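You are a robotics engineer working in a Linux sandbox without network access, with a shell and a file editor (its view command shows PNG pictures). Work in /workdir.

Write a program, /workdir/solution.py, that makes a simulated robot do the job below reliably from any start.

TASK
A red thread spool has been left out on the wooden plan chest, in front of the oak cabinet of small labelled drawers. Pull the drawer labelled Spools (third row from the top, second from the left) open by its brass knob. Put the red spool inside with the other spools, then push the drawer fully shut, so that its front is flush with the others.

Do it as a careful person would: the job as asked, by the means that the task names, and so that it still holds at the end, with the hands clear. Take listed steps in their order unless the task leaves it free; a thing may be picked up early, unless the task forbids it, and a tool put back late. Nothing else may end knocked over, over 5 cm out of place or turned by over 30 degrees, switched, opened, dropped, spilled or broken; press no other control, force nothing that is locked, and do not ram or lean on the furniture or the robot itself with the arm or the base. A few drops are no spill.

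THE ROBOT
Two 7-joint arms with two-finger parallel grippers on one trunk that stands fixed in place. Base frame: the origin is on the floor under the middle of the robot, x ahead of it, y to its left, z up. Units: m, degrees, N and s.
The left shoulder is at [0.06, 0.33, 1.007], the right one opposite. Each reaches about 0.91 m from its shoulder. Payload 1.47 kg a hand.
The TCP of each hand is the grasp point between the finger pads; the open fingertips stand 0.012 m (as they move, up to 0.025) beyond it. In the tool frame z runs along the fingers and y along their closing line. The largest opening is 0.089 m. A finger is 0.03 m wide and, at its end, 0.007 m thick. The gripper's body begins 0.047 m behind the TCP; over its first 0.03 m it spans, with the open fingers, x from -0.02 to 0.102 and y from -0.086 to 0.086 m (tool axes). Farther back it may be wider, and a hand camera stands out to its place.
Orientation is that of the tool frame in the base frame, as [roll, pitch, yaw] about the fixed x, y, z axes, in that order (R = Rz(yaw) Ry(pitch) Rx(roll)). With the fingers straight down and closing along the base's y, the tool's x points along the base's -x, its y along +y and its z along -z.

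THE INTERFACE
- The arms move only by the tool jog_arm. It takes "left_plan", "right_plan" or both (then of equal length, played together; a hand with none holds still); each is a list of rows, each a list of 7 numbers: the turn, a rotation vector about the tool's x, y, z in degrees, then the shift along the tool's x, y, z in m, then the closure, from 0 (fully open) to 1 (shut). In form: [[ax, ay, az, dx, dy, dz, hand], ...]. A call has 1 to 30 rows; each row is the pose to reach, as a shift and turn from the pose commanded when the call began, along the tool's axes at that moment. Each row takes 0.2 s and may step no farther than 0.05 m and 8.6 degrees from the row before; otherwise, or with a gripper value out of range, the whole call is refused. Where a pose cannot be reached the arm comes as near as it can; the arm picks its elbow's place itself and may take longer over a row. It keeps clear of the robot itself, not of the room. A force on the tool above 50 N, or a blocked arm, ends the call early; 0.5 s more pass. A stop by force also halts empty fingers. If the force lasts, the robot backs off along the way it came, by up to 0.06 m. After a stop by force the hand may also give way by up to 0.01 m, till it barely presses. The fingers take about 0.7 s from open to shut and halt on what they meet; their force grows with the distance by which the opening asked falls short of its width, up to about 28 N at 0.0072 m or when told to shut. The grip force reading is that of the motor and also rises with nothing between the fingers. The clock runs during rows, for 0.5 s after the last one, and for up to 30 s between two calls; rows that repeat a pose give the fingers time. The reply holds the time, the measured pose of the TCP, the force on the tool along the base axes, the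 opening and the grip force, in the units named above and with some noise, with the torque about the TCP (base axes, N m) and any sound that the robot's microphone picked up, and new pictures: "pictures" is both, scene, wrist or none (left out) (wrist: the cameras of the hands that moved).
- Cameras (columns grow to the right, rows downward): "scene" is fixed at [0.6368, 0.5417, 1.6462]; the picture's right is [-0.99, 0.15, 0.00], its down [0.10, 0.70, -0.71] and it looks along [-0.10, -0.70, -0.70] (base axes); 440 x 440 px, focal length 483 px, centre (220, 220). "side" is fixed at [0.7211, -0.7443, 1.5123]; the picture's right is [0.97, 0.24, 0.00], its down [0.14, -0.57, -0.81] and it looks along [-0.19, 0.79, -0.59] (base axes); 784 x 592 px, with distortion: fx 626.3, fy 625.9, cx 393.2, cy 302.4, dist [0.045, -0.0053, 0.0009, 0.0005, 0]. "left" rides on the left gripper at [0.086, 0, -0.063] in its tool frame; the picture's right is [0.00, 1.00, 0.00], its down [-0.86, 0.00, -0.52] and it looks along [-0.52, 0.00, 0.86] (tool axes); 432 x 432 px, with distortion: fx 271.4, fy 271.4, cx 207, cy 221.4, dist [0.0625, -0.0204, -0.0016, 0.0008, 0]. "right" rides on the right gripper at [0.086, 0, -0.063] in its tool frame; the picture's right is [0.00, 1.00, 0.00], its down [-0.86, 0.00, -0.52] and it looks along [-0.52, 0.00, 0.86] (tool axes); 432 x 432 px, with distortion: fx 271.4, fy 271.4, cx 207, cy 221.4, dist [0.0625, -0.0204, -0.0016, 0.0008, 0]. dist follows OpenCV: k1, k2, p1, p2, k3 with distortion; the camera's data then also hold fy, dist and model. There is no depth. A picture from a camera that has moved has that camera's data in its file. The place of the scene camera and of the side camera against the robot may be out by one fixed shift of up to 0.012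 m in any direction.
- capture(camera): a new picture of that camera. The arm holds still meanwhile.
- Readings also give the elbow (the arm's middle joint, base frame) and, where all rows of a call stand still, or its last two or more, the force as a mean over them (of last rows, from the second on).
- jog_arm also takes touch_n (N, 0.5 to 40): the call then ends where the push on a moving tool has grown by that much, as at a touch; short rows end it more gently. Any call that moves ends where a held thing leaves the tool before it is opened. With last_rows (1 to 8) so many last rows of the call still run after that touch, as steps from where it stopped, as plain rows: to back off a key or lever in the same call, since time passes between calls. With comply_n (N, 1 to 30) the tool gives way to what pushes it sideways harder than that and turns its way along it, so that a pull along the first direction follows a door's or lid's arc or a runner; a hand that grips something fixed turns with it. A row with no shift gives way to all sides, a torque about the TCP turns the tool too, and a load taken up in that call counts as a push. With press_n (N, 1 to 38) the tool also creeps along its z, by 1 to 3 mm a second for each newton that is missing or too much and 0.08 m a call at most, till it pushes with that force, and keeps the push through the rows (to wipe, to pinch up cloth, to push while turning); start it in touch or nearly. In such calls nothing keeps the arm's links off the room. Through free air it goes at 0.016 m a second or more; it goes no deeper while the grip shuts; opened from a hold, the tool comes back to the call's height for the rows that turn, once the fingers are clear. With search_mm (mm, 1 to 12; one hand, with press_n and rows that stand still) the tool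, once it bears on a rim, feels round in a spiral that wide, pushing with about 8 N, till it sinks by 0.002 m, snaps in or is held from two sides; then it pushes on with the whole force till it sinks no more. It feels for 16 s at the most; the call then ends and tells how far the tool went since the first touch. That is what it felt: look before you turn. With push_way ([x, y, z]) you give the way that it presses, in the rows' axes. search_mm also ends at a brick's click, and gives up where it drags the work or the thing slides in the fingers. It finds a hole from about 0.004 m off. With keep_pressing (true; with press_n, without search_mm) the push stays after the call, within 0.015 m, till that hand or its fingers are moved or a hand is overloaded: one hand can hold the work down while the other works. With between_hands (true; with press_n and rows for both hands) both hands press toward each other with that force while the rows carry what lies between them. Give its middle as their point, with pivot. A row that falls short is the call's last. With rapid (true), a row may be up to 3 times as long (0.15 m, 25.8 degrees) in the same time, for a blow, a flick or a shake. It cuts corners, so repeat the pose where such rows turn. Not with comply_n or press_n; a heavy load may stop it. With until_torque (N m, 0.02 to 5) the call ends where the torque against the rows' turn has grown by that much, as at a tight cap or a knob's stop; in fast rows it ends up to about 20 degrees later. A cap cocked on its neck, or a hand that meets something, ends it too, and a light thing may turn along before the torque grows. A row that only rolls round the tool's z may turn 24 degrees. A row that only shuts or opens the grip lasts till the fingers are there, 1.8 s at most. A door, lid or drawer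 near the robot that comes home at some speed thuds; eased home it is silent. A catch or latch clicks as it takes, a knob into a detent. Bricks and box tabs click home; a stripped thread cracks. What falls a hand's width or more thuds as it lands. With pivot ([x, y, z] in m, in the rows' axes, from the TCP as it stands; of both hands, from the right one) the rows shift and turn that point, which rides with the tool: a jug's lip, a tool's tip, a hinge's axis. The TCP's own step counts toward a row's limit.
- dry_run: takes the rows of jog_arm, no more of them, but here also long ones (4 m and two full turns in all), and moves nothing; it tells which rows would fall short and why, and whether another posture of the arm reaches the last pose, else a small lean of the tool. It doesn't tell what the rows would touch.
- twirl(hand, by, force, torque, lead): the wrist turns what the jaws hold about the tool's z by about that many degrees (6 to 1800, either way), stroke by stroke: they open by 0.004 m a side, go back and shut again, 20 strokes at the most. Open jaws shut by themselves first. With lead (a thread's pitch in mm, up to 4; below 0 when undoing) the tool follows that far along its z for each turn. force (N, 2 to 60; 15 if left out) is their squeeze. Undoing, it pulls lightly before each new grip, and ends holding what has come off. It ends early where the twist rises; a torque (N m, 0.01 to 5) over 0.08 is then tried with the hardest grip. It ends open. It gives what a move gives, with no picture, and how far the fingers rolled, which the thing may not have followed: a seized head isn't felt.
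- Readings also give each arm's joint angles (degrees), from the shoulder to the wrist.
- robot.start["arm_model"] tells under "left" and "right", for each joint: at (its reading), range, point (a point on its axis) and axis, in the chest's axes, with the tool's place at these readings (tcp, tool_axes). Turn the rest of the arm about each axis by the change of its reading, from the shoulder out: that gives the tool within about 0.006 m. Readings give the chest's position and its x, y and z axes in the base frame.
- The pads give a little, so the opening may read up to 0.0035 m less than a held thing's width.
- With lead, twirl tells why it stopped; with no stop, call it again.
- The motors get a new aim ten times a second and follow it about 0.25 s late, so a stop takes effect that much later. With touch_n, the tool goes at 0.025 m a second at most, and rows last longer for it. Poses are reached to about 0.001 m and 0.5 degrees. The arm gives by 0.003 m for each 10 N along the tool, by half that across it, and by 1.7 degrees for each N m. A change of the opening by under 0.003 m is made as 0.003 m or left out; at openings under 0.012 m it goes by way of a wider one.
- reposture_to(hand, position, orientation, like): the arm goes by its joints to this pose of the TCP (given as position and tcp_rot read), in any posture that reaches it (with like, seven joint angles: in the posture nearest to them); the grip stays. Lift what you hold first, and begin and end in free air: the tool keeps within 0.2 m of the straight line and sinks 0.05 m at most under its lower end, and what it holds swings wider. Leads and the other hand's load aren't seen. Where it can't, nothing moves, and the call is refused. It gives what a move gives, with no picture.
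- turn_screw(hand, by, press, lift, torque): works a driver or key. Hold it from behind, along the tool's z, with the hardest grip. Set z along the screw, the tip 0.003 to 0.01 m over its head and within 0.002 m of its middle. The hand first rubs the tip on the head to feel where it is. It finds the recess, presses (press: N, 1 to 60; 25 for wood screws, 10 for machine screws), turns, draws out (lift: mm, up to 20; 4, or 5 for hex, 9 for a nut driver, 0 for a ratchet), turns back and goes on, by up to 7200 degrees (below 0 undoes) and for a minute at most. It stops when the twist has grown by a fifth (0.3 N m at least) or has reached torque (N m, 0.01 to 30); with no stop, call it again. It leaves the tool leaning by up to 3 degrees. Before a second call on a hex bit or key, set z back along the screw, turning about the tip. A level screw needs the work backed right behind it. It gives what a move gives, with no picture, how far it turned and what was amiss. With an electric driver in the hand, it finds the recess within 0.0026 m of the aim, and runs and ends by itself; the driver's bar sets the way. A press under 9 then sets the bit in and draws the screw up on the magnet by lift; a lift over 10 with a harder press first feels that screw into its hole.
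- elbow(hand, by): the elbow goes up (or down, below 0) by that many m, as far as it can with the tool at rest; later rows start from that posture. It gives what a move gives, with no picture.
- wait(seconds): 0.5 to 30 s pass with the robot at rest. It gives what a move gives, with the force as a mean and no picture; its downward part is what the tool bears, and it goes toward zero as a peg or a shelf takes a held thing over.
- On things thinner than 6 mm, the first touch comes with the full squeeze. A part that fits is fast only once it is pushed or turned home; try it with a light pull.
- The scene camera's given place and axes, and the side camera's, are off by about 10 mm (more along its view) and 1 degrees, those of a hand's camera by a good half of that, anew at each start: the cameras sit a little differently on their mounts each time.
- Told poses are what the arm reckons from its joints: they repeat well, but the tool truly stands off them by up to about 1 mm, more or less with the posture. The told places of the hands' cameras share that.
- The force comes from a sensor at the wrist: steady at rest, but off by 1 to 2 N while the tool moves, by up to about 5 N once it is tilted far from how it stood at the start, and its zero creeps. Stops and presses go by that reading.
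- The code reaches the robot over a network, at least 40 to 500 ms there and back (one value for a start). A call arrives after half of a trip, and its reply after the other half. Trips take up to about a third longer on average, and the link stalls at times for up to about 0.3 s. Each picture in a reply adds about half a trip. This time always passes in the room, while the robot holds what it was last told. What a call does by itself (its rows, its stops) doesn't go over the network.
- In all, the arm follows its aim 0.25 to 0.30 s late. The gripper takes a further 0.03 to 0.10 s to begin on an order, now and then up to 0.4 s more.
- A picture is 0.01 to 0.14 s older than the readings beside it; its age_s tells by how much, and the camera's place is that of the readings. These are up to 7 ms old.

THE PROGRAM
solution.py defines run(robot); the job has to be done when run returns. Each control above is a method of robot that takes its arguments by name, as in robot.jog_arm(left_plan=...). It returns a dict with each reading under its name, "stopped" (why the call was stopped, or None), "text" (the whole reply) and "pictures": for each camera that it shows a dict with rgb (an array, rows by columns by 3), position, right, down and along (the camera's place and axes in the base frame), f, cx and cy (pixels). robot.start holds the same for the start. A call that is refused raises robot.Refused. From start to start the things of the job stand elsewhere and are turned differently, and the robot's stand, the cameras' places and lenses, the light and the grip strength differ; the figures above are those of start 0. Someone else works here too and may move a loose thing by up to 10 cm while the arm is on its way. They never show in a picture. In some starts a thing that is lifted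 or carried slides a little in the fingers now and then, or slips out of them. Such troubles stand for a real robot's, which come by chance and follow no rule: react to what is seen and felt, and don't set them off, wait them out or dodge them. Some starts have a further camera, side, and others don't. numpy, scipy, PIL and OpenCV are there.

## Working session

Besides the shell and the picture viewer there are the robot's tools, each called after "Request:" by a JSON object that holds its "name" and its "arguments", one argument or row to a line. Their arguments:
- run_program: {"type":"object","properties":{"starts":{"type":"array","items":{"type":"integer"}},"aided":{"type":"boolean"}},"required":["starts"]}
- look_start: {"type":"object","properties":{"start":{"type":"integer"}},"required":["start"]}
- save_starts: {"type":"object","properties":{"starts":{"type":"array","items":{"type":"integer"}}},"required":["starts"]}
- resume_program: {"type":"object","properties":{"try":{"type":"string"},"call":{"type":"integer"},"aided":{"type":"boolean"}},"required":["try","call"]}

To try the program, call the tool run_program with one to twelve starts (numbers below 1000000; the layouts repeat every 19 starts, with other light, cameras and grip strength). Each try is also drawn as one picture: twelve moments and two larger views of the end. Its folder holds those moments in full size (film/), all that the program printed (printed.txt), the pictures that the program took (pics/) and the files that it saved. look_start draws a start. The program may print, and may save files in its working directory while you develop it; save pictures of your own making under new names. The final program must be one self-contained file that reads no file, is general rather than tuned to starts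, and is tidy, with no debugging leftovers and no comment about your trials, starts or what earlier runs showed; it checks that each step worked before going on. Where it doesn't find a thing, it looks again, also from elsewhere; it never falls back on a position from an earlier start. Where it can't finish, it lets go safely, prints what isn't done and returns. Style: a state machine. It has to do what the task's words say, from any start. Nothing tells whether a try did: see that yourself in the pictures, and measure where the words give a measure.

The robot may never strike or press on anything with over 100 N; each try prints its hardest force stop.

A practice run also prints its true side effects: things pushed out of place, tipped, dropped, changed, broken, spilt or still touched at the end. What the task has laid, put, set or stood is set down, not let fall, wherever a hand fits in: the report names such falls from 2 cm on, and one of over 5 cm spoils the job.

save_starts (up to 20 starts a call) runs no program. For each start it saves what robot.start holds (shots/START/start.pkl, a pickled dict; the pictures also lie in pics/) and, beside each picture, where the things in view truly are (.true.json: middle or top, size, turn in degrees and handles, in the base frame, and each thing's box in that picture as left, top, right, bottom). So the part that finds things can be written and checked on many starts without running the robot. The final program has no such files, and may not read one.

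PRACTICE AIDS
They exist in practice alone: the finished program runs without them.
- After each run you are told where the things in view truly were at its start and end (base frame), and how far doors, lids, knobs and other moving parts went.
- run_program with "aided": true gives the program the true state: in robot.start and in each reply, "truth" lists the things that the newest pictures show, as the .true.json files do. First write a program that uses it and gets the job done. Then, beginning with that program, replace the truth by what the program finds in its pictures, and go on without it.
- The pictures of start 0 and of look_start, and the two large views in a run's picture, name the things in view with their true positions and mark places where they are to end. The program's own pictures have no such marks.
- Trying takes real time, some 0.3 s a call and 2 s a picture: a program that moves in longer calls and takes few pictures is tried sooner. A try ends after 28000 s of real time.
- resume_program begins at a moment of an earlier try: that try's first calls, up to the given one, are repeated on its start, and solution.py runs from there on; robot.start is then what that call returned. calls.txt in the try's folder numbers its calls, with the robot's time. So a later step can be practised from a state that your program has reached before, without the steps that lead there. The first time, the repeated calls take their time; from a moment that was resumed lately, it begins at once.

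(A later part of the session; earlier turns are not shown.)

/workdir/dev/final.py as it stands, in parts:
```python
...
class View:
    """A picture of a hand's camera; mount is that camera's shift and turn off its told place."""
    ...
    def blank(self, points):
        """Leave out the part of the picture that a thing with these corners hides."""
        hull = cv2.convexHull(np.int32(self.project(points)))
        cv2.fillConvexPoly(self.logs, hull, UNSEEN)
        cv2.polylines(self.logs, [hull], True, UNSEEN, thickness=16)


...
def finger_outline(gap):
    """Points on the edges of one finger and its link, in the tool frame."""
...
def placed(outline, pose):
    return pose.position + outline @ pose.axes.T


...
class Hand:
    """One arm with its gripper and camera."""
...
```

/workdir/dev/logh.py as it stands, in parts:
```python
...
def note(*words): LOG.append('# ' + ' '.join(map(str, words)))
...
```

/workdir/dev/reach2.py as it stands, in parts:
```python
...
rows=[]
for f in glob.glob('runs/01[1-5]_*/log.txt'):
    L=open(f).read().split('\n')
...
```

Request:
{"name": "run_program", "arguments": {
  "starts": [412,413,414,415,416,417,418,519,620,721,822,923]
}}

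```text
start 412: the program ran to its end; ended at 141 s after 73 calls; force stops 0; side effects: none; picture: runs/016_start412/film.png
truly, at the start (base frame, m): spools drawer middle [0.933, 0.123, 0.897], slid to 0.0 (shut 0.0, open 0.21); thread spool middle [0.688, -0.2, 0.758], turned 0.0 degrees
truly, at the end (base frame, m): spools drawer middle [0.933, 0.123, 0.897], slid to 0.0 (shut 0.0, open 0.21); thread spool middle [0.921, 0.089, 0.893], turned -47.0 degrees; bunch of keys middle [0.628, 0.28, 0.743], turned 30.0 degrees; chalk drawer middle [0.933, 0.123, 1.012], slid to 0.0 (shut 0.0, open 0.21); slides drawer middle [0.933, 0.123, 1.127], slid to 0.0 (shut 0.0, open 0.21); stamps drawer middle [0.933, 0.277, 1.012], slid to 0.0 (shut 0.0, open 0.21); bulbs drawer middle [0.933, -0.032, 1.012], slid to 0.0 (shut 0.0, open 0.21); coins drawer middle [0.933, 0.277, 1.127], slid to 0.0 (shut 0.0, open 0.21); keys drawer middle [0.933, -0.032, 1.127], slid to 0.0 (shut 0.0, open 0.21); corks drawer middle [0.933, 0.277, 0.897], slid to 0.0 (shut 0.0, open 0.21); clips drawer middle [0.933, -0.032, 0.897], slid to 0.0 (shut 0.0, open 0.21); pebbles drawer middle [0.933, 0.123, 0.782], slid to 0.0 (shut 0.0, open 0.21)
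truly, parts that move: spools drawer slides from 0 (shut) to 210 (open) mm: 0 at the start, 0 to 206.3 on the way, 0 at the end; chalk drawer slides from 0 (shut) to 210 (open) mm: 0 at the start, 0 to 0 on the way, 0 at the end; bulbs drawer slides from 0 (shut) to 210 (open) mm: 0 at the start, 0 to 0 on the way, 0 at the end; clips drawer slides from 0 (shut) to 210 (open) mm: 0 at the start, 0 to 0 on the way, 0 at the end; stamps drawer slides from 0 (shut) to 210 (open) mm: 0 at the start, 0 to 0 on the way, 0 at the end; corks drawer slides from 0 (shut) to 210 (open) mm: 0 at the start, 0 to 0 on the way, 0 at the end; slides drawer slides from 0 (shut) to 210 (open) mm: 0 at the start, 0 to 0 on the way, 0 at the end; pebbles drawer slides from 0 (shut) to 210 (open) mm: 0 at the start, 0 to 0 on the way, 0 at the end
Done: the red spool is in the Spools drawer, and the drawer is shut.

start 413: the program ran to its end; ended at 189 s after 101 calls; force stops 0; side effects: none; picture: runs/016_start413/film.png
truly, at the start (base frame, m): spools drawer middle [0.933, 0.073, 0.897], slid to 0.0 (shut 0.0, open 0.21); thread spool middle [0.679, -0.25, 0.758], turned 0.0 degrees
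truly, at the end (base frame, m): spools drawer middle [0.933, 0.073, 0.897], slid to 0.0 (shut 0.0, open 0.21); thread spool middle [0.921, 0.038, 0.893], turned -49.0 degrees; bunch of keys middle [0.619, 0.23, 0.743], turned 30.0 degrees; chalk drawer middle [0.933, 0.073, 1.012], slid to 0.0 (shut 0.0, open 0.21); slides drawer middle [0.933, 0.073, 1.127], slid to 0.0 (shut 0.0, open 0.21); bulbs drawer middle [0.933, -0.082, 1.012], slid to 0.0 (shut 0.0, open 0.21); stamps drawer middle [0.933, 0.228, 1.012], slid to 0.0 (shut 0.0, open 0.21); keys drawer middle [0.933, -0.082, 1.127], slid to 0.0 (shut 0.0, open 0.21); coins drawer middle [0.933, 0.228, 1.127], slid to 0.0 (shut 0.0, open 0.21); clips drawer middle [0.933, -0.082, 0.897], slid to 0.0 (shut 0.0, open 0.21); corks drawer middle [0.933, 0.228, 0.897], slid to 0.0 (shut 0.0, open 0.21); pebbles drawer middle [0.933, 0.073, 0.782], slid to 0.0 (shut 0.0, open 0.21)
truly, parts that move: spools drawer slides from 0 (shut) to 210 (open) mm: 0 at the start, 0 to 207.6 on the way, 0 at the end; chalk drawer slides from 0 (shut) to 210 (open) mm: 0 at the start, 0 to 0 on the way, 0 at the end; clips drawer slides from 0 (shut) to 210 (open) mm: 0 at the start, 0 to 0 on the way, 0 at the end; bulbs drawer slides from 0 (shut) to 210 (open) mm: 0 at the start, 0 to 0 on the way, 0 at the end; corks drawer slides from 0 (shut) to 210 (open) mm: 0 at the start, 0 to 0 on the way, 0 at the end; pebbles drawer slides from 0 (shut) to 210 (open) mm: 0 at the start, 0 to 0 on the way, 0 at the end; stamps drawer slides from 0 (shut) to 210 (open) mm: 0 at the start, 0 to 0 on the way, 0 at the end; slides drawer slides from 0 (shut) to 210 (open) mm: 0 at the start, 0 to 0 on the way, 0 at the end
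Done: the red spool is in the Spools drawer, and the drawer is shut.

start 414: the program ran to its end; ended at 252 s after 127 calls; force stops 0; side effects: none; picture: runs/016_start414/film.png
truly, at the start (base frame, m): spools drawer middle [0.933, 0.173, 0.897], slid to 0.0 (shut 0.0, open 0.21); thread spool middle [0.703, -0.15, 0.758], turned 0.0 degrees
truly, at the end (base frame, m): spools drawer middle [0.933, 0.173, 0.897], slid to -0.0 (shut 0.0, open 0.21); thread spool middle [0.92, 0.137, 0.893], turned -10.0 degrees; bunch of keys middle [0.643, 0.33, 0.743], turned 30.0 degrees; chalk drawer middle [0.933, 0.173, 1.012], slid to 0.0 (shut 0.0, open 0.21); slides drawer middle [0.933, 0.173, 1.127], slid to 0.0 (shut 0.0, open 0.21); bulbs drawer middle [0.933, 0.018, 1.012], slid to 0.0 (shut 0.0, open 0.21); stamps drawer middle [0.933, 0.327, 1.012], slid to 0.0 (shut 0.0, open 0.21); keys drawer middle [0.933, 0.018, 1.127], slid to 0.0 (shut 0.0, open 0.21); coins drawer middle [0.933, 0.327, 1.127], slid to 0.0 (shut 0.0, open 0.21); clips drawer middle [0.933, 0.018, 0.897], slid to 0.0 (shut 0.0, open 0.21); corks drawer middle [0.933, 0.327, 0.897], slid to 0.0 (shut 0.0, open 0.21); pebbles drawer middle [0.933, 0.173, 0.782], slid to 0.0 (shut 0.0, open 0.21); bag with stamps middle [0.63, -0.42, 0.74], its own corners [[0.559, -0.489, 0.74], [0.708, -0.481, 0.74], [0.701, -0.351, 0.74], [0.552, -0.359, 0.74]], 100% lying open
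truly, parts that move: spools drawer slides from 0 (shut) to 210 (open) mm: 0 at the start, 0 to 206.7 on the way, -0 at the end; chalk drawer slides from 0 (shut) to 210 (open) mm: 0 at the start, 0 to 0 on the way, 0 at the end; clips drawer slides from 0 (shut) to 210 (open) mm: 0 at the start, 0 to 0 on the way, 0 at the end; bulbs drawer slides from 0 (shut) to 210 (open) mm: 0 at the start, 0 to 0 on the way, 0 at the end; corks drawer slides from 0 (shut) to 210 (open) mm: 0 at the start, 0 to 0 on the way, 0 at the end; pebbles drawer slides from 0 (shut) to 210 (open) mm: 0 at the start, 0 to 0 on the way, 0 at the end; stamps drawer slides from 0 (shut) to 210 (open) mm: 0 at the start, 0 to 0 on the way, 0 at the end; slides drawer slides from 0 (shut) to 210 (open) mm: 0 at the start, 0 to 0 on the way, 0 at the end
carry: the left hand was stopped: stopped in row 13 (left hand): the held thing left the tool; the commanded pose is now the measured one
Done: the red spool is in the Spools drawer, and the drawer is shut.

start 415: the program ran to its end; ended at 186 s after 92 calls; force stops 0; side effects: none; picture: runs/016_start415/film.png
truly, at the start (base frame, m): spools drawer middle [0.983, 0.123, 0.897], slid to 0.0 (shut 0.0, open 0.21); thread spool middle [0.723, -0.2, 0.758], turned 0.0 degrees
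truly, at the end (base frame, m): spools drawer middle [0.983, 0.123, 0.897], slid to -0.0 (shut 0.0, open 0.21); thread spool middle [0.971, 0.087, 0.893], turned -40.0 degrees; bunch of keys middle [0.663, 0.28, 0.743], turned 30.0 degrees; chalk drawer middle [0.983, 0.123, 1.012], slid to 0.0 (shut 0.0, open 0.21); slides drawer middle [0.983, 0.123, 1.127], slid to 0.0 (shut 0.0, open 0.21); bulbs drawer middle [0.983, -0.032, 1.012], slid to 0.0 (shut 0.0, open 0.21); stamps drawer middle [0.983, 0.277, 1.012], slid to 0.0 (shut 0.0, open 0.21); keys drawer middle [0.983, -0.032, 1.127], slid to 0.0 (shut 0.0, open 0.21); coins drawer middle [0.983, 0.277, 1.127], slid to 0.0 (shut 0.0, open 0.21); clips drawer middle [0.983, -0.032, 0.897], slid to 0.0 (shut 0.0, open 0.21); corks drawer middle [0.983, 0.277, 0.897], slid to 0.0 (shut 0.0, open 0.21); pebbles drawer middle [0.983, 0.123, 0.782], slid to 0.0 (shut 0.0, open 0.21)
truly, parts that move: spools drawer slides from 0 (shut) to 210 (open) mm: 0 at the start, 0 to 205.6 on the way, -0 at the end; chalk drawer slides from 0 (shut) to 210 (open) mm: 0 at the start, 0 to 0 on the way, 0 at the end; clips drawer slides from 0 (shut) to 210 (open) mm: 0 at the start, 0 to 0 on the way, 0 at the end; bulbs drawer slides from 0 (shut) to 210 (open) mm: 0 at the start, 0 to 0 on the way, 0 at the end; corks drawer slides from 0 (shut) to 210 (open) mm: 0 at the start, 0 to 0 on the way, 0 at the end; stamps drawer slides from 0 (shut) to 210 (open) mm: 0 at the start, 0 to 0 on the way, 0 at the end; pebbles drawer slides from 0 (shut) to 210 (open) mm: 0 at the start, 0 to 0 on the way, 0 at the end; slides drawer slides from 0 (shut) to 210 (open) mm: 0 at the start, 0 to 0 on the way, 0 at the end
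Done: the red spool is in the Spools drawer, and the drawer is shut.

start 416: the program ran to its end; ended at 172 s after 75 calls; force stops 0; side effects: none; picture: runs/016_start416/film.png
truly, at the start (base frame, m): spools drawer middle [0.933, 0.173, 0.897], slid to 0.0 (shut 0.0, open 0.21); thread spool middle [0.719, -0.15, 0.758], turned 0.0 degrees
truly, at the end (base frame, m): spools drawer middle [0.933, 0.173, 0.897], slid to 0.0 (shut 0.0, open 0.21); thread spool middle [0.92, 0.139, 0.893], turned -49.0 degrees; bunch of keys middle [0.659, 0.33, 0.743], turned 30.0 degrees; chalk drawer middle [0.933, 0.173, 1.012], slid to 0.0 (shut 0.0, open 0.21); slides drawer middle [0.933, 0.173, 1.127], slid to 0.0 (shut 0.0, open 0.21); stamps drawer middle [0.933, 0.327, 1.012], slid to 0.0 (shut 0.0, open 0.21); bulbs drawer middle [0.933, 0.018, 1.012], slid to 0.0 (shut 0.0, open 0.21); coins drawer middle [0.933, 0.327, 1.127], slid to 0.0 (shut 0.0, open 0.21); keys drawer middle [0.933, 0.018, 1.127], slid to 0.0 (shut 0.0, open 0.21); corks drawer middle [0.933, 0.327, 0.897], slid to 0.0 (shut 0.0, open 0.21); clips drawer middle [0.933, 0.018, 0.897], slid to 0.0 (shut 0.0, open 0.21); pebbles drawer middle [0.933, 0.173, 0.782], slid to 0.0 (shut 0.0, open 0.21); bag with stamps middle [0.63, -0.42, 0.74], its own corners [[0.559, -0.489, 0.74], [0.708, -0.481, 0.74], [0.701, -0.351, 0.74], [0.552, -0.359, 0.74]], 100% lying open
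truly, parts that move: spools drawer slides from 0 (shut) to 210 (open) mm: 0 at the start, 0 to 206.1 on the way, 0 at the end; chalk drawer slides from 0 (shut) to 210 (open) mm: 0 at the start, 0 to 0 on the way, 0 at the end; clips drawer slides from 0 (shut) to 210 (open) mm: 0 at the start, 0 to 0 on the way, 0 at the end; corks drawer slides from 0 (shut) to 210 (open) mm: 0 at the start, 0 to 0 on the way, 0 at the end; bulbs drawer slides from 0 (shut) to 210 (open) mm: 0 at the start, 0 to 0 on the way, 0 at the end; stamps drawer slides from 0 (shut) to 210 (open) mm: 0 at the start, 0 to 0 on the way, 0 at the end; pebbles drawer slides from 0 (shut) to 210 (open) mm: 0 at the start, 0 to 0 on the way, 0 at the end; slides drawer slides from 0 (shut) to 210 (open) mm: 0 at the start, 0 to 0 on the way, 0 at the end
Done: the red spool is in the Spools drawer, and the drawer is shut.

start 417: the program ran to its end; ended at 453 s after 231 calls; force stops 0; side effects: none; picture: runs/016_start417/film.png
truly, at the start (base frame, m): spools drawer middle [0.933, 0.173, 0.897], slid to 0.0 (shut 0.0, open 0.21); thread spool middle [0.719, -0.15, 0.758], turned 0.0 degrees
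truly, at the end (base frame, m): spools drawer middle [0.933, 0.173, 0.897], slid to 0.0 (shut 0.0, open 0.21); thread spool middle [0.92, 0.136, 0.888], turned 6.0 degrees; bunch of keys middle [0.659, 0.33, 0.743], turned 30.0 degrees; chalk drawer middle [0.933, 0.173, 1.012], slid to 0.0 (shut 0.0, open 0.21); slides drawer middle [0.933, 0.173, 1.127], slid to 0.0 (shut 0.0, open 0.21); bulbs drawer middle [0.933, 0.018, 1.012], slid to 0.0 (shut 0.0, open 0.21); stamps drawer middle [0.933, 0.327, 1.012], slid to 0.0 (shut 0.0, open 0.21); keys drawer middle [0.933, 0.018, 1.127], slid to 0.0 (shut 0.0, open 0.21); coins drawer middle [0.933, 0.327, 1.127], slid to 0.0 (shut 0.0, open 0.21); clips drawer middle [0.933, 0.018, 0.897], slid to 0.0 (shut 0.0, open 0.21); corks drawer middle [0.933, 0.327, 0.897], slid to 0.0 (shut 0.0, open 0.21); pebbles drawer middle [0.933, 0.173, 0.782], slid to -0.0 (shut 0.0, open 0.21); bag with stamps middle [0.63, -0.42, 0.74], its own corners [[0.559, -0.489, 0.74], [0.708, -0.481, 0.74], [0.701, -0.351, 0.74], [0.552, -0.359, 0.74]], 100% lying open
truly, parts that move: spools drawer slides from 0 (shut) to 210 (open) mm: 0 at the start, 0 to 210 on the way, 0 at the end; chalk drawer slides from 0 (shut) to 210 (open) mm: 0 at the start, 0 to 0 on the way, 0 at the end; corks drawer slides from 0 (shut) to 210 (open) mm: 0 at the start, 0 to 0 on the way, 0 at the end; stamps drawer slides from 0 (shut) to 210 (open) mm: 0 at the start, 0 to 0 on the way, 0 at the end; clips drawer slides from 0 (shut) to 210 (open) mm: 0 at the start, 0 to 0 on the way, 0 at the end; bulbs drawer slides from 0 (shut) to 210 (open) mm: 0 at the start, 0 to 0 on the way, 0 at the end; pebbles drawer slides from 0 (shut) to 210 (open) mm: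 0 at the start, 0 to 0 on the way, -0 at the end; slides drawer slides from 0 (shut) to 210 (open) mm: 0 at the start, 0 to 0 on the way, 0 at the end
carry: the left hand was stopped: stopped in row 8 (left hand): the held thing left the tool; the commanded pose is now the measured one
No hand can take the spool where it is.
Done: the red spool is in the Spools drawer, and the drawer is shut.

start 418: the program ran to its end; ended at 169 s after 91 calls; force stops 0; side effects: none; picture: runs/016_start418/film.png
truly, at the start (base frame, m): spools drawer middle [0.933, 0.073, 0.897], slid to 0.0 (shut 0.0, open 0.21); thread spool middle [0.694, -0.25, 0.758], turned 0.0 degrees
truly, at the end (base frame, m): spools drawer middle [0.933, 0.073, 0.897], slid to -0.0 (shut 0.0, open 0.21); thread spool middle [0.919, 0.038, 0.893], turned -50.0 degrees; bunch of keys middle [0.634, 0.23, 0.743], turned 30.0 degrees; chalk drawer middle [0.933, 0.073, 1.012], slid to 0.0 (shut 0.0, open 0.21); slides drawer middle [0.933, 0.073, 1.127], slid to 0.0 (shut 0.0, open 0.21); bulbs drawer middle [0.933, -0.082, 1.012], slid to 0.0 (shut 0.0, open 0.21); stamps drawer middle [0.933, 0.228, 1.012], slid to 0.0 (shut 0.0, open 0.21); keys drawer middle [0.933, -0.082, 1.127], slid to 0.0 (shut 0.0, open 0.21); coins drawer middle [0.933, 0.228, 1.127], slid to 0.0 (shut 0.0, open 0.21); clips drawer middle [0.933, -0.082, 0.897], slid to 0.0 (shut 0.0, open 0.21); corks drawer middle [0.933, 0.228, 0.897], slid to 0.0 (shut 0.0, open 0.21); pebbles drawer middle [0.933, 0.073, 0.782], slid to 0.0 (shut 0.0, open 0.21)
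truly, parts that move: spools drawer slides from 0 (shut) to 210 (open) mm: 0 at the start, 0 to 206.7 on the way, -0 at the end; chalk drawer slides from 0 (shut) to 210 (open) mm: 0 at the start, 0 to 0 on the way, 0 at the end; clips drawer slides from 0 (shut) to 210 (open) mm: 0 at the start, 0 to 0 on the way, 0 at the end; corks drawer slides from 0 (shut) to 210 (open) mm: 0 at the start, 0 to 0 on the way, 0 at the end; bulbs drawer slides from 0 (shut) to 210 (open) mm: 0 at the start, 0 to 0 on the way, 0 at the end; stamps drawer slides from 0 (shut) to 210 (open) mm: 0 at the start, 0 to 0 on the way, 0 at the end; pebbles drawer slides from 0 (shut) to 210 (open) mm: 0 at the start, 0 to 0 on the way, 0 at the end; slides drawer slides from 0 (shut) to 210 (open) mm: 0 at the start, 0 to 0 on the way, 0 at the end
Done: the red spool is in the Spools drawer, and the drawer is shut.

start 519: the program ran to its end; ended at 173 s after 93 calls; force stops 0; side effects: none; picture: runs/016_start519/film.png
truly, at the start (base frame, m): spools drawer middle [0.983, 0.123, 0.897], slid to 0.0 (shut 0.0, open 0.21); thread spool middle [0.727, -0.2, 0.758], turned 0.0 degrees
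truly, at the end (base frame, m): spools drawer middle [0.983, 0.123, 0.897], slid to 0.0 (shut 0.0, open 0.21); thread spool middle [0.971, 0.086, 0.893], turned -40.0 degrees; bunch of keys middle [0.667, 0.28, 0.743], turned 30.0 degrees; chalk drawer middle [0.983, 0.123, 1.012], slid to 0.0 (shut 0.0, open 0.21); slides drawer middle [0.983, 0.123, 1.127], slid to 0.0 (shut 0.0, open 0.21); stamps drawer middle [0.983, 0.277, 1.012], slid to 0.0 (shut 0.0, open 0.21); bulbs drawer middle [0.983, -0.032, 1.012], slid to 0.0 (shut 0.0, open 0.21); coins drawer middle [0.983, 0.277, 1.127], slid to 0.0 (shut 0.0, open 0.21); keys drawer middle [0.983, -0.032, 1.127], slid to 0.0 (shut 0.0, open 0.21); corks drawer middle [0.983, 0.277, 0.897], slid to 0.0 (shut 0.0, open 0.21); clips drawer middle [0.983, -0.032, 0.897], slid to 0.0 (shut 0.0, open 0.21); pebbles drawer middle [0.983, 0.123, 0.782], slid to 0.0 (shut 0.0, open 0.21)
truly, parts that move: spools drawer slides from 0 (shut) to 210 (open) mm: 0 at the start, 0 to 206.8 on the way, 0 at the end; chalk drawer slides from 0 (shut) to 210 (open) mm: 0 at the start, 0 to 0 on the way, 0 at the end; clips drawer slides from 0 (shut) to 210 (open) mm: 0 at the start, 0 to 0 on the way, 0 at the end; bulbs drawer slides from 0 (shut) to 210 (open) mm: 0 at the start, 0 to 0 on the way, 0 at the end; corks drawer slides from 0 (shut) to 210 (open) mm: 0 at the start, 0 to 0 on the way, 0 at the end; stamps drawer slides from 0 (shut) to 210 (open) mm: 0 at the start, 0 to 0 on the way, 0 at the end; pebbles drawer slides from 0 (shut) to 210 (open) mm: 0 at the start, 0 to 0 on the way, 0 at the end; slides drawer slides from 0 (shut) to 210 (open) mm: 0 at the start, 0 to 0 on the way, 0 at the end
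Done: the red spool is in the Spools drawer, and the drawer is shut.

start 620: the program ran to its end; ended at 450 s after 238 calls; force stops 0; side effects: none; picture: runs/016_start620/film.png
truly, at the start (base frame, m): spools drawer middle [0.933, 0.073, 0.897], slid to 0.0 (shut 0.0, open 0.21); thread spool middle [0.734, -0.25, 0.758], turned 0.0 degrees
truly, at the end (base frame, m): spools drawer middle [0.933, 0.073, 0.897], slid to -0.0 (shut 0.0, open 0.21); thread spool middle [0.92, 0.038, 0.888], turned 5.0 degrees; bunch of keys middle [0.674, 0.23, 0.743], turned 30.0 degrees; chalk drawer middle [0.933, 0.073, 1.012], slid to 0.0 (shut 0.0, open 0.21); slides drawer middle [0.933, 0.073, 1.127], slid to 0.0 (shut 0.0, open 0.21); stamps drawer middle [0.933, 0.228, 1.012], slid to 0.0 (shut 0.0, open 0.21); bulbs drawer middle [0.933, -0.082, 1.012], slid to 0.0 (shut 0.0, open 0.21); coins drawer middle [0.933, 0.228, 1.127], slid to 0.0 (shut 0.0, open 0.21); keys drawer middle [0.933, -0.082, 1.127], slid to 0.0 (shut 0.0, open 0.21); corks drawer middle [0.933, 0.228, 0.897], slid to 0.0 (shut 0.0, open 0.21); clips drawer middle [0.933, -0.082, 0.897], slid to 0.0 (shut 0.0, open 0.21); pebbles drawer middle [0.933, 0.073, 0.782], slid to -0.0 (shut 0.0, open 0.21)
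truly, parts that move: spools drawer slides from 0 (shut) to 210 (open) mm: 0 at the start, 0 to 207.4 on the way, -0 at the end; chalk drawer slides from 0 (shut) to 210 (open) mm: 0 at the start, 0 to 0 on the way, 0 at the end; clips drawer slides from 0 (shut) to 210 (open) mm: 0 at the start, 0 to 0 on the way, 0 at the end; bulbs drawer slides from 0 (shut) to 210 (open) mm: 0 at the start, 0 to 0 on the way, 0 at the end; corks drawer slides from 0 (shut) to 210 (open) mm: 0 at the start, 0 to 0 on the way, 0 at the end; pebbles drawer slides from 0 (shut) to 210 (open) mm: 0 at the start, 0 to 0 on the way, -0 at the end; stamps drawer slides from 0 (shut) to 210 (open) mm: 0 at the start, 0 to 0 on the way, 0 at the end; slides drawer slides from 0 (shut) to 210 (open) mm: 0 at the start, 0 to 0 on the way, 0 at the end
carry: the left hand was stopped: stopped in row 7 (left hand): the held thing left the tool; the commanded pose is now the measured one
No hand can take the spool where it is.
carry: the right hand was stopped: stopped in row 24 (right hand): the held thing left the tool; the commanded pose is now the measured one
carry: the left hand was stopped: stopped in row 13 (left hand): the held thing left the tool; the commanded pose is now the measured one
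Done: the red spool is in the Spools drawer, and the drawer is shut.

start 721: the program ran to its end; ended at 141 s after 74 calls; force stops 0; side effects: none; picture: runs/016_start721/film.png
truly, at the start (base frame, m): spools drawer middle [0.933, 0.173, 0.897], slid to 0.0 (shut 0.0, open 0.21); thread spool middle [0.719, -0.15, 0.758], turned 0.0 degrees
truly, at the end (base frame, m): spools drawer middle [0.933, 0.173, 0.897], slid to -0.0 (shut 0.0, open 0.21); thread spool middle [0.921, 0.127, 0.893], turned -49.0 degrees; bunch of keys middle [0.659, 0.33, 0.743], turned 30.0 degrees; chalk drawer middle [0.933, 0.173, 1.012], slid to 0.0 (shut 0.0, open 0.21); slides drawer middle [0.933, 0.173, 1.127], slid to 0.0 (shut 0.0, open 0.21); stamps drawer middle [0.933, 0.327, 1.012], slid to 0.0 (shut 0.0, open 0.21); bulbs drawer middle [0.933, 0.018, 1.012], slid to 0.0 (shut 0.0, open 0.21); coins drawer middle [0.933, 0.327, 1.127], slid to 0.0 (shut 0.0, open 0.21); keys drawer middle [0.933, 0.018, 1.127], slid to 0.0 (shut 0.0, open 0.21); corks drawer middle [0.933, 0.327, 0.897], slid to 0.0 (shut 0.0, open 0.21); clips drawer middle [0.933, 0.018, 0.897], slid to 0.0 (shut 0.0, open 0.21); pebbles drawer middle [0.933, 0.173, 0.782], slid to 0.0 (shut 0.0, open 0.21); bag with stamps middle [0.63, -0.42, 0.74], its own corners [[0.559, -0.489, 0.74], [0.708, -0.481, 0.74], [0.701, -0.351, 0.74], [0.552, -0.359, 0.74]], 100% lying open
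truly, parts that move: spools drawer slides from 0 (shut) to 210 (open) mm: 0 at the start, 0 to 207.3 on the way, -0 at the end; chalk drawer slides from 0 (shut) to 210 (open) mm: 0 at the start, 0 to 0 on the way, 0 at the end; corks drawer slides from 0 (shut) to 210 (open) mm: 0 at the start, 0 to 0 on the way, 0 at the end; stamps drawer slides from 0 (shut) to 210 (open) mm: 0 at the start, 0 to 0 on the way, 0 at the end; clips drawer slides from 0 (shut) to 210 (open) mm: 0 at the start, 0 to 0 on the way, 0 at the end; bulbs drawer slides from 0 (shut) to 210 (open) mm: 0 at the start, 0 to 0 on the way, 0 at the end; pebbles drawer slides from 0 (shut) to 210 (open) mm: 0 at the start, 0 to 0 on the way, 0 at the end; slides drawer slides from 0 (shut) to 210 (open) mm: 0 at the start, 0 to 0 on the way, 0 at the end
Done: the red spool is in the Spools drawer, and the drawer is shut.

start 822: the program ran to its end; ended at 203 s after 91 calls; force stops 0; side effects: none; picture: runs/016_start822/film.png
truly, at the start (base frame, m): spools drawer middle [0.933, 0.073, 0.897], slid to 0.0 (shut 0.0, open 0.21); thread spool middle [0.715, -0.25, 0.758], turned 0.0 degrees
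truly, at the end (base frame, m): spools drawer middle [0.933, 0.073, 0.897], slid to -0.0 (shut 0.0, open 0.21); thread spool middle [0.922, 0.04, 0.893], turned -56.0 degrees; bunch of keys middle [0.655, 0.23, 0.743], turned 30.0 degrees; chalk drawer middle [0.933, 0.073, 1.012], slid to 0.0 (shut 0.0, open 0.21); slides drawer middle [0.933, 0.073, 1.127], slid to 0.0 (shut 0.0, open 0.21); bulbs drawer middle [0.933, -0.082, 1.012], slid to 0.0 (shut 0.0, open 0.21); stamps drawer middle [0.933, 0.228, 1.012], slid to 0.0 (shut 0.0, open 0.21); keys drawer middle [0.933, -0.082, 1.127], slid to 0.0 (shut 0.0, open 0.21); coins drawer middle [0.933, 0.228, 1.127], slid to 0.0 (shut 0.0, open 0.21); clips drawer middle [0.933, -0.082, 0.897], slid to 0.0 (shut 0.0, open 0.21); corks drawer middle [0.933, 0.228, 0.897], slid to 0.0 (shut 0.0, open 0.21); pebbles drawer middle [0.933, 0.073, 0.782], slid to 0.0 (shut 0.0, open 0.21)
truly, parts that move: spools drawer slides from 0 (shut) to 210 (open) mm: 0 at the start, 0 to 205.7 on the way, -0 at the end; chalk drawer slides from 0 (shut) to 210 (open) mm: 0 at the start, 0 to 0 on the way, 0 at the end; bulbs drawer slides from 0 (shut) to 210 (open) mm: 0 at the start, 0 to 0 on the way, 0 at the end; clips drawer slides from 0 (shut) to 210 (open) mm: 0 at the start, 0 to 0 on the way, 0 at the end; stamps drawer slides from 0 (shut) to 210 (open) mm: 0 at the start, 0 to 0 on the way, 0 at the end; corks drawer slides from 0 (shut) to 210 (open) mm: 0 at the start, 0 to 0 on the way, 0 at the end; slides drawer slides from 0 (shut) to 210 (open) mm: 0 at the start, 0 to 0 on the way, 0 at the end; pebbles drawer slides from 0 (shut) to 210 (open) mm: 0 at the start, 0 to 0 on the way, 0 at the end
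Done: the red spool is in the Spools drawer, and the drawer is shut.

start 923: the program ran to its end; ended at 137 s after 75 calls; force stops 0; side effects: none; picture: runs/016_start923/film.png
truly, at the start (base frame, m): spools drawer middle [0.933, 0.173, 0.897], slid to 0.0 (shut 0.0, open 0.21); thread spool middle [0.691, -0.15, 0.758], turned 0.0 degrees
truly, at the end (base frame, m): spools drawer middle [0.933, 0.173, 0.897], slid to -0.0 (shut 0.0, open 0.21); thread spool middle [0.92, 0.138, 0.893], turned -49.0 degrees; bunch of keys middle [0.631, 0.33, 0.743], turned 30.0 degrees; chalk drawer middle [0.933, 0.173, 1.012], slid to 0.0 (shut 0.0, open 0.21); slides drawer middle [0.933, 0.173, 1.127], slid to 0.0 (shut 0.0, open 0.21); stamps drawer middle [0.933, 0.327, 1.012], slid to 0.0 (shut 0.0, open 0.21); bulbs drawer middle [0.933, 0.018, 1.012], slid to 0.0 (shut 0.0, open 0.21); coins drawer middle [0.933, 0.327, 1.127], slid to 0.0 (shut 0.0, open 0.21); keys drawer middle [0.933, 0.018, 1.127], slid to 0.0 (shut 0.0, open 0.21); corks drawer middle [0.933, 0.327, 0.897], slid to 0.0 (shut 0.0, open 0.21); clips drawer middle [0.933, 0.018, 0.897], slid to 0.0 (shut 0.0, open 0.21); pebbles drawer middle [0.933, 0.173, 0.782], slid to 0.0 (shut 0.0, open 0.21); bag with stamps middle [0.63, -0.42, 0.74], its own corners [[0.559, -0.489, 0.74], [0.708, -0.481, 0.74], [0.701, -0.351, 0.74], [0.552, -0.359, 0.74]], 100% lying open
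truly, parts that move: spools drawer slides from 0 (shut) to 210 (open) mm: 0 at the start, 0 to 206.2 on the way, -0 at the end; chalk drawer slides from 0 (shut) to 210 (open) mm: 0 at the start, 0 to 0 on the way, 0 at the end; corks drawer slides from 0 (shut) to 210 (open) mm: 0 at the start, 0 to 0 on the way, 0 at the end; stamps drawer slides from 0 (shut) to 210 (open) mm: 0 at the start, 0 to 0 on the way, 0 at the end; clips drawer slides from 0 (shut) to 210 (open) mm: 0 at the start, 0 to 0 on the way, 0 at the end; bulbs drawer slides from 0 (shut) to 210 (open) mm: 0 at the start, 0 to 0 on the way, 0 at the end; pebbles drawer slides from 0 (shut) to 210 (open) mm: 0 at the start, 0 to 0 on the way, 0 at the end; slides drawer slides from 0 (shut) to 210 (open) mm: 0 at the start, 0 to 0 on the way, 0 at the end
Done: the red spool is in the Spools drawer, and the drawer is shut.
```

```bash
cd /workdir; grep -H "left the tool" runs/0*/log.txt | sed -E 's/ +/ /g; s/runs\///; s/\/log.txt//; s/q\[.*ez[0-9.]+//' | cut -c1-150; echo; ls runs/016_start417; head -5 runs/016_start417/calls.txt | cut -c1-300; grep -n "left the" runs/016_start*/calls.txt | cut -c1-400
```

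```text
007_start2:108.5 jog right [-0.1712 -0.354 -0.1389] [179.9, -35.2, -1.9] F[0.2, 0.1, 0.5] g0.0  stopped in row 7 (right hand): the held thing left the
007_start2:# the right hand was stopped: stopped in row 7 (right hand): the held thing left the tool; the commanded pose is now the measured one
007_start2:170.1 jog left [-0.2391 -0.1704 0.0942] [-179.9, -30.0, -49.9] F[0.8, 0.5, 0.0] g0.0  stopped in row 7 (left hand): the held thing left the
007_start2:# the left hand was stopped: stopped in row 7 (left hand): the held thing left the tool; the commanded pose is now the measured one
008_start2:137.4 jog left [-0.1176 -0.1676 -0.0876] [-179.7, -29.9, -15.1] F[0.4, 0.0, 0.0] g0.0  stopped in row 6 (left hand): the held thing left th
008_start2:# the left hand was stopped: stopped in row 6 (left hand): the held thing left the tool; the commanded pose is now the measured one
010_start203:80.1 jog left [-0.13 -0.1573 0.0272] [-180.0, -30.3, -34.4] F[-0.4, 1.2, 0.5] g0.0  stopped in row 18 (left hand): the held thing left th
010_start203:# the left hand was stopped: stopped in row 18 (left hand): the held thing left the tool; the commanded pose is now the measured one
011_start300:326.2 jog left [-0.1195 -0.0775 0.0514] [179.9, -30.2, -50.2] F[-0.1, -0.3, 0.3] g0.0  stopped in row 7 (left hand): the held thing left 
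011_start300:# the left hand was stopped: stopped in row 7 (left hand): the held thing left the tool; the commanded pose is now the measured one
012_start303:252.1 jog left [-0.1718 -0.2117 -0.1579] [-179.8, -55.0, -31.9] F[0.3, 0.1, -0.5] g0.0  stopped in row 18 (left hand): the held thing lef
012_start303:# the left hand was stopped: stopped in row 18 (left hand): the held thing left the tool; the commanded pose is now the measured one
012_start303:377.1 jog left [-0.1391 -0.1622 -0.0306] [179.8, -30.0, -26.4] F[0.1, 0.2, 0.0] g0.0  stopped in row 12 (left hand): the held thing left 
012_start303:# the left hand was stopped: stopped in row 12 (left hand): the held thing left the tool; the commanded pose is now the measured one
012_start304:152.7 jog left [-0.1703 -0.2013 -0.0968] [179.9, -30.1, -39.2] F[0.1, 0.0, 0.0] g0.0  stopped in row 6 (left hand): the held thing left t
012_start304:# the left hand was stopped: stopped in row 6 (left hand): the held thing left the tool; the commanded pose is now the measured one
013_start302:267.8 jog left [-0.1186 -0.0738 0.0463] [-179.6, -30.2, -51.4] F[0.3, 0.8, -0.3] g0.0  stopped in row 7 (left hand): the held thing left 
015_start405:115.0 jog left [-0.117 -0.0581 0.0517] [179.7, -30.2, -53.1] F[0.3, -0.5, -0.1] g0.0  stopped in row 8 (left hand): the held thing left t
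015_start408:116.7 jog left [-0.1292 -0.1519 0.0356] [180.0, -29.8, -28.9] F[-0.1, -0.8, 0.1] g0.0  stopped in row 17 (left hand): the held thing left

calls.txt
film
film.png
pics
printed.txt
solution.py
1 2.0 s reposture_to
2 3.0 s jog_arm
3 3.1 s capture
4 5.1 s reposture_to
5 6.2 s jog_arm
```

```bash
cd /workdir; awk '$2>103 && $2<118' runs/015_start405/calls.txt; grep "# cab" runs/015_start405/log.txt; echo; for r in 417 620 414; do echo $r; awk '{if(NR>1 && NR<140 && $2>70 && $2<135) printf "%s:%s%s ", $1,$2,substr($4,1,1)}' runs/016_start$r/calls.txt; echo; done; ls shots | head -30; cat shots/$(ls shots | head -1)/pics/*left.true.json 2>/dev/null | head -60
```

```text
63 104.2 s jog_arm
64 105.8 s jog_arm
65 106.9 s jog_arm
66 108.1 s jog_arm
67 112.5 s jog_arm
68 115.0 s jog_arm
69 116.6 s jog_arm
# cab [0.8752 0.1225 0.9422] -0.01

417
41:70.8j 42:71.0c 43:73.8j 44:73.9c 45:77.2j 46:78.7j 47:80.5j 48:84.2j 49:87.5j 50:89.8j 51:92.0j 52:92.1c 53:94.5j 54:94.6c 55:98.2j 56:99.9j 57:101.2j 58:103.9j 59:107.2j 60:111.6j 61:113.0j 62:114.5j 63:116.2j 64:117.6j 65:120.0j 66:123.3r 67:124.4j 68:126.1j 69:128.9j 70:129.1c 71:132.5j 72:134.3j 
620
42:71.0j 43:72.6j 44:73.9j 45:76.7j 46:81.1j 47:82.6j 48:84.0j 49:85.8j 50:87.2j 51:89.3j 52:91.6j 53:94.8j 54:94.9c 55:98.7j 56:100.2j 57:102.2j 58:102.3c 59:104.9j 60:105.0c 61:108.8j 62:110.4j 63:111.7j 64:113.1j 65:117.6j 66:119.5j 67:121.2j 68:122.7j 69:123.9j 70:125.8j 71:128.3j 72:128.4c 73:129.8j 74:129.9c 75:132.1j 76:132.2c 
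414
38:70.4j 39:72.6j 40:72.8c 41:75.7j 42:75.9c 43:79.4j 44:81.0j 45:82.9j 46:86.4j 47:89.8j 48:91.6j 49:93.7j 50:93.9c 51:96.7j 52:96.9c 53:100.5j 54:102.3j 55:103.6j 56:106.0j 57:109.1j 58:113.5j 59:115.0j 60:116.5j 61:118.3j 62:119.9j 63:122.0j 64:125.1r 65:126.3j 66:128.0j 67:131.0j 68:131.2c 69:134.6j 
0
1
10
11
12
13
14
15
16
17
18
19
2
3
4
5
6
7
8
9
{"time_s": 0.0, "things": [{"name": "spools drawer", "centre": [0.933, 0.073, 0.897], "handles": [[0.804, 0.073, 0.901]], "moves": "slides", "axis": [-1.0, 0.0, 0.0], "now": 0.0, "shut_open": [0.0, 0.21], "box": [120, 341, 195, 390]}, {"name": "thread spool", "centre": [0.694, -0.25, 0.758], "size": [0.028, 0.027, 0.036], "yaw": 0.0, "tilt": 0, "foot_top_z": [0.74, 0.776], "box": [15, 255, 38, 274]}]}
```

```bash
cd /workdir; cat > dev/probe1.py <<'E'
import numpy as np
from scipy.spatial.transform import Rotation
def run(robot):
    np.set_printoptions(precision=4, suppress=True)
    r = robot.start
    def show(r):
        c = robot.capture(camera='left')
        sp = [t for t in c.get('truth') or [] if 'thread' in t['name']]
        print('tcp', r['left_position'], r['left_tcp_rot'], 'gap', r['left_finger_gap'], 'F', r['left_wrist_force'], r['stopped'],
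              [(t['centre'], t.get('tilt'), t.get('foot_top_z')) for t in sp])
    show(r)
    robot.capture(camera='scene')
E
cp dev/probe1.py solution.py
```

```text
(no output)
```

Request:
{"name": "resume_program", "arguments": {
  "try": "015_start405",
  "call": 67,
  "aided": true
}}

```text
start 405: the program ran to its end; ended at 113 s after 2 calls; force stops 0; side effects: spool is still touched; picture: runs/017_start405/film.png
truly, at the start (base frame, m): spools drawer middle [0.983, 0.123, 0.897], slid to 0.0 (shut 0.0, open 0.21); thread spool middle [0.727, -0.2, 0.758], turned 0.0 degrees
truly, at the end (base frame, m): spools drawer middle [0.777, 0.123, 0.897], slid to 0.2062 (shut 0.0, open 0.21); thread spool middle [0.755, -0.025, 0.975], turned 7.0 degrees; spools drawer box top [0.774, 0.123, 0.875], turned -90.0 degrees; thread spool middle [0.717, 0.08, 0.893], turned 62.0 degrees; thread spool middle [0.811, 0.079, 0.893], turned -173.0 degrees; thread spool middle [0.762, 0.123, 0.893], turned 67.0 degrees; thread spool middle [0.718, 0.123, 0.893], turned 83.0 degrees; thread spool middle [0.809, 0.122, 0.893], turned -162.0 degrees; thread spool middle [0.72, 0.164, 0.893], turned -127.0 degrees; thread spool middle [0.764, 0.166, 0.893], turned 117.0 degrees; thread spool middle [0.809, 0.163, 0.893], turned 0.0 degrees; bulbs drawer middle [0.983, -0.032, 1.012], slid to 0.0 (shut 0.0, open 0.21); clips drawer middle [0.983, -0.032, 0.897], slid to 0.0 (shut 0.0, open 0.21); keys drawer middle [0.983, -0.032, 1.127], slid to 0.0 (shut 0.0, open 0.21); chalk drawer middle [0.983, 0.123, 1.012], slid to 0.0 (shut 0.0, open 0.21); hooks drawer middle [0.983, -0.188, 1.012], slid to 0.0 (shut 0.0, open 0.21)
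truly, parts that move: spools drawer slides from 0 (shut) to 210 (open) mm: 0 at the start, 0 to 206.2 on the way, 206.2 at the end; chalk drawer slides from 0 (shut) to 210 (open) mm: 0 at the start, 0 to 0 on the way, 0 at the end; corks drawer slides from 0 (shut) to 210 (open) mm: 0 at the start, 0 to 0 on the way, 0 at the end; stamps drawer slides from 0 (shut) to 210 (open) mm: 0 at the start, 0 to 0 on the way, 0 at the end; clips drawer slides from 0 (shut) to 210 (open) mm: 0 at the start, 0 to 0 on the way, 0 at the end; bulbs drawer slides from 0 (shut) to 210 (open) mm: 0 at the start, 0 to 0 on the way, 0 at the end; pebbles drawer slides from 0 (shut) to 210 (open) mm: 0 at the start, 0 to 0 on the way, 0 at the end; slides drawer slides from 0 (shut) to 210 (open) mm: 0 at the start, 0 to 0 on the way, 0 at the end
tcp [0.7483, -0.0222, 0.9934] [-180.0, -30.1, -32.0] gap 0.0269 F [0.1, -0.3, -0.4] None [([0.755, -0.025, 0.975], 0, [0.957, 0.994]), ([0.717, 0.08, 0.893], 0, [0.875, 0.911]), ([0.811, 0.079, 0.893], 0, [0.875, 0.911]), ([0.762, 0.123, 0.893], 0, [0.875, 0.911]), ([0.718, 0.123, 0.893], 0, [0.875, 0.911]), ([0.809, 0.122, 0.893], 0, [0.875, 0.911]), ([0.72, 0.164, 0.893], 0, [0.875, 0.911]), ([0.764, 0.166, 0.893], 0, [0.875, 0.911])]
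```

Request:
{"name": "resume_program", "arguments": {
  "try": "016_start620",
  "call": 65,
  "aided": true
}}

```text
start 620: the program ran to its end; ended at 118 s after 2 calls; force stops 0; side effects: spool is still touched; picture: runs/018_start620/film.png
truly, at the start (base frame, m): spools drawer middle [0.933, 0.073, 0.897], slid to 0.0 (shut 0.0, open 0.21); thread spool middle [0.734, -0.25, 0.758], turned 0.0 degrees
truly, at the end (base frame, m): spools drawer middle [0.726, 0.073, 0.897], slid to 0.2074 (shut 0.0, open 0.21); thread spool middle [0.701, -0.077, 0.976], turned -8.0 degrees; spools drawer box top [0.723, 0.073, 0.875], turned -90.0 degrees; thread spool middle [0.76, 0.029, 0.893], turned -173.0 degrees; thread spool middle [0.711, 0.073, 0.893], turned 67.0 degrees; thread spool middle [0.758, 0.072, 0.893], turned -162.0 degrees; thread spool middle [0.713, 0.116, 0.893], turned 117.0 degrees; thread spool middle [0.758, 0.113, 0.893], turned 0.0 degrees; bulbs drawer middle [0.933, -0.082, 1.012], slid to 0.0 (shut 0.0, open 0.21); clips drawer middle [0.933, -0.082, 0.897], slid to 0.0 (shut 0.0, open 0.21); keys drawer middle [0.933, -0.082, 1.127], slid to 0.0 (shut 0.0, open 0.21); chalk drawer middle [0.933, 0.073, 1.012], slid to 0.0 (shut 0.0, open 0.21); hooks drawer middle [0.933, -0.237, 1.012], slid to 0.0 (shut 0.0, open 0.21); fuses drawer middle [0.933, -0.237, 0.897], slid to 0.0 (shut 0.0, open 0.21); slides drawer middle [0.933, 0.073, 1.127], slid to 0.0 (shut 0.0, open 0.21); batteries drawer middle [0.933, -0.237, 1.127], slid to 0.0 (shut 0.0, open 0.21)
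truly, parts that move: spools drawer slides from 0 (shut) to 210 (open) mm: 0 at the start, 0 to 207.4 on the way, 207.4 at the end; chalk drawer slides from 0 (shut) to 210 (open) mm: 0 at the start, 0 to 0 on the way, 0 at the end; clips drawer slides from 0 (shut) to 210 (open) mm: 0 at the start, 0 to 0 on the way, 0 at the end; bulbs drawer slides from 0 (shut) to 210 (open) mm: 0 at the start, 0 to 0 on the way, 0 at the end; corks drawer slides from 0 (shut) to 210 (open) mm: 0 at the start, 0 to 0 on the way, 0 at the end; pebbles drawer slides from 0 (shut) to 210 (open) mm: 0 at the start, 0 to 0 on the way, 0 at the end; stamps drawer slides from 0 (shut) to 210 (open) mm: 0 at the start, 0 to 0 on the way, 0 at the end; slides drawer slides from 0 (shut) to 210 (open) mm: 0 at the start, 0 to 0 on the way, 0 at the end
tcp [0.6972, -0.073, 0.996] [-179.9, -30.3, -37.5] gap 0.0275 F [-1.3, 0.2, 1.0] None [([0.701, -0.077, 0.976], 0, [0.958, 0.994]), ([0.76, 0.029, 0.893], 0, [0.875, 0.911]), ([0.711, 0.073, 0.893], 0, [0.875, 0.911]), ([0.758, 0.072, 0.893], 0, [0.875, 0.911]), ([0.713, 0.116, 0.893], 0, [0.875, 0.911])]
```

```bash
cd /workdir; cp dev/final.py solution.py; ls runs | tail -4
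```

```text
016_start822
016_start923
017_start405
018_start620
```

```bash
cd /workdir; cat > dev/probe2.py <<'E'
import numpy as np
from scipy.spatial.transform import Rotation
def run(robot):
    np.set_printoptions(precision=4, suppress=True)
    r = robot.start
    def show(r):
        c = robot.capture(camera='left')
        sp = [t for t in c.get('truth') or [] if 'thread' in t['name'] and t['centre'][2] > 0.9]
        print('tcp', r['left_position'], 'gap', r['left_finger_gap'], 'F', r['left_wrist_force'], (r['stopped'] or '')[:70],
              [(t['centre'], t.get('tilt'), t.get('foot_top_z')) for t in sp])
    def go(r, d, n, **k):
        R = Rotation.from_euler('xyz', r['left_tcp_rot'], degrees=True).as_matrix()
        s = R.T @ np.array(d)
        r = robot.jog_arm(left_plan=[[0, 0, 0, *map(float, s * min(1, i / n)), 1.0] for i in range(1, n + 2)], **k)
        show(r); return r
    r = go(r, [0, 0.03, 0.015], 4)
    r = go(r, [0, 0.053, 0.0], 5)
    r = go(r, [0, 0, -0.045], 28, touch_n=2)
E
cp dev/probe2.py solution.py
```

```text
(no output)
```

Request:
{"name": "resume_program", "arguments": {
  "try": "015_start405",
  "call": 67,
  "aided": true
}}

```text
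start 405: the program ran to its end; ended at 123 s after 6 calls; force stops 0; side effects: spool is still touched; picture: runs/019_start405/film.png
truly, at the start (base frame, m): spools drawer middle [0.983, 0.123, 0.897], slid to 0.0 (shut 0.0, open 0.21); thread spool middle [0.727, -0.2, 0.758], turned 0.0 degrees
truly, at the end (base frame, m): spools drawer middle [0.777, 0.123, 0.897], slid to 0.2062 (shut 0.0, open 0.21); thread spool middle [0.755, 0.058, 0.947], turned 7.0 degrees; spools drawer box top [0.774, 0.123, 0.875], turned -90.0 degrees; thread spool middle [0.717, 0.08, 0.893], turned 62.0 degrees; thread spool middle [0.762, 0.123, 0.893], turned 67.0 degrees; thread spool middle [0.811, 0.079, 0.893], turned -173.0 degrees; thread spool middle [0.718, 0.123, 0.893], turned 83.0 degrees; thread spool middle [0.809, 0.122, 0.893], turned -162.0 degrees; thread spool middle [0.764, 0.166, 0.893], turned 117.0 degrees; thread spool middle [0.72, 0.164, 0.893], turned -127.0 degrees; thread spool middle [0.809, 0.163, 0.893], turned 0.0 degrees; chalk drawer middle [0.983, 0.123, 1.012], slid to 0.0 (shut 0.0, open 0.21); bulbs drawer middle [0.983, -0.032, 1.012], slid to 0.0 (shut 0.0, open 0.21); clips drawer middle [0.983, -0.032, 0.897], slid to 0.0 (shut 0.0, open 0.21); slides drawer middle [0.983, 0.123, 1.127], slid to 0.0 (shut 0.0, open 0.21); keys drawer middle [0.983, -0.032, 1.127], slid to 0.0 (shut 0.0, open 0.21)
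truly, parts that move: spools drawer slides from 0 (shut) to 210 (open) mm: 0 at the start, 0 to 206.2 on the way, 206.2 at the end; bulbs drawer slides from 0 (shut) to 210 (open) mm: 0 at the start, 0 to 0 on the way, 0 at the end; clips drawer slides from 0 (shut) to 210 (open) mm: 0 at the start, 0 to 0 on the way, 0 at the end; keys drawer slides from 0 (shut) to 210 (open) mm: 0 at the start, 0 to 0 on the way, 0 at the end; chalk drawer slides from 0 (shut) to 210 (open) mm: 0 at the start, 0 to 0 on the way, 0 at the end; hooks drawer slides from 0 (shut) to 210 (open) mm: 0 at the start, 0 to 0 on the way, 0 at the end; fuses drawer slides from 0 (shut) to 210 (open) mm: 0 at the start, 0 to 0 on the way, 0 at the end; slides drawer slides from 0 (shut) to 210 (open) mm: 0 at the start, 0 to 0 on the way, 0 at the end
tcp [0.7482, 0.008, 1.0081] gap 0.0269 F [0.0, -0.5, -0.2]  [([0.755, 0.005, 0.99], 0, [0.972, 1.008])]
tcp [0.748, 0.0605, 1.0083] gap 0.0269 F [0.3, -0.5, -0.2]  [([0.755, 0.057, 0.99], 0, [0.972, 1.009])]
tcp [0.7487, 0.0609, 0.965] gap 0.0269 F [0.1, -0.1, 0.5] stopped in row 29 (left hand): the force on the tool changed by as muc [([0.755, 0.058, 0.947], 0, [0.929, 0.965])]
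```

```bash
cd /workdir; cp dev/final.py solution.py; ls runs | tail -1; ls runs/$(ls runs | tail -1)/pics
```

```text
019_start405
089_left.json
089_left.png
091_left.json
091_left.png
094_left.json
094_left.png
```

```bash
cd /workdir; cat dev/final.py dev/logh.py > solution.py; cat >> solution.py <<'E'

def spy(self):
    reply = self.robot.capture(camera=self.name)
    for t in reply.get('truth') or []:
        if t['name'] == 'spools drawer':
            note('drawer', t['now'])
    view = View(reply['pictures'][self.name], self.mount, self.frame)
    for side in (-1, 1):
        view.blank(placed(finger_outline(self.gap) * [1, side, 1], self.pose))
    return view
Hand.look = spy
E
```

```text
(no output)
```

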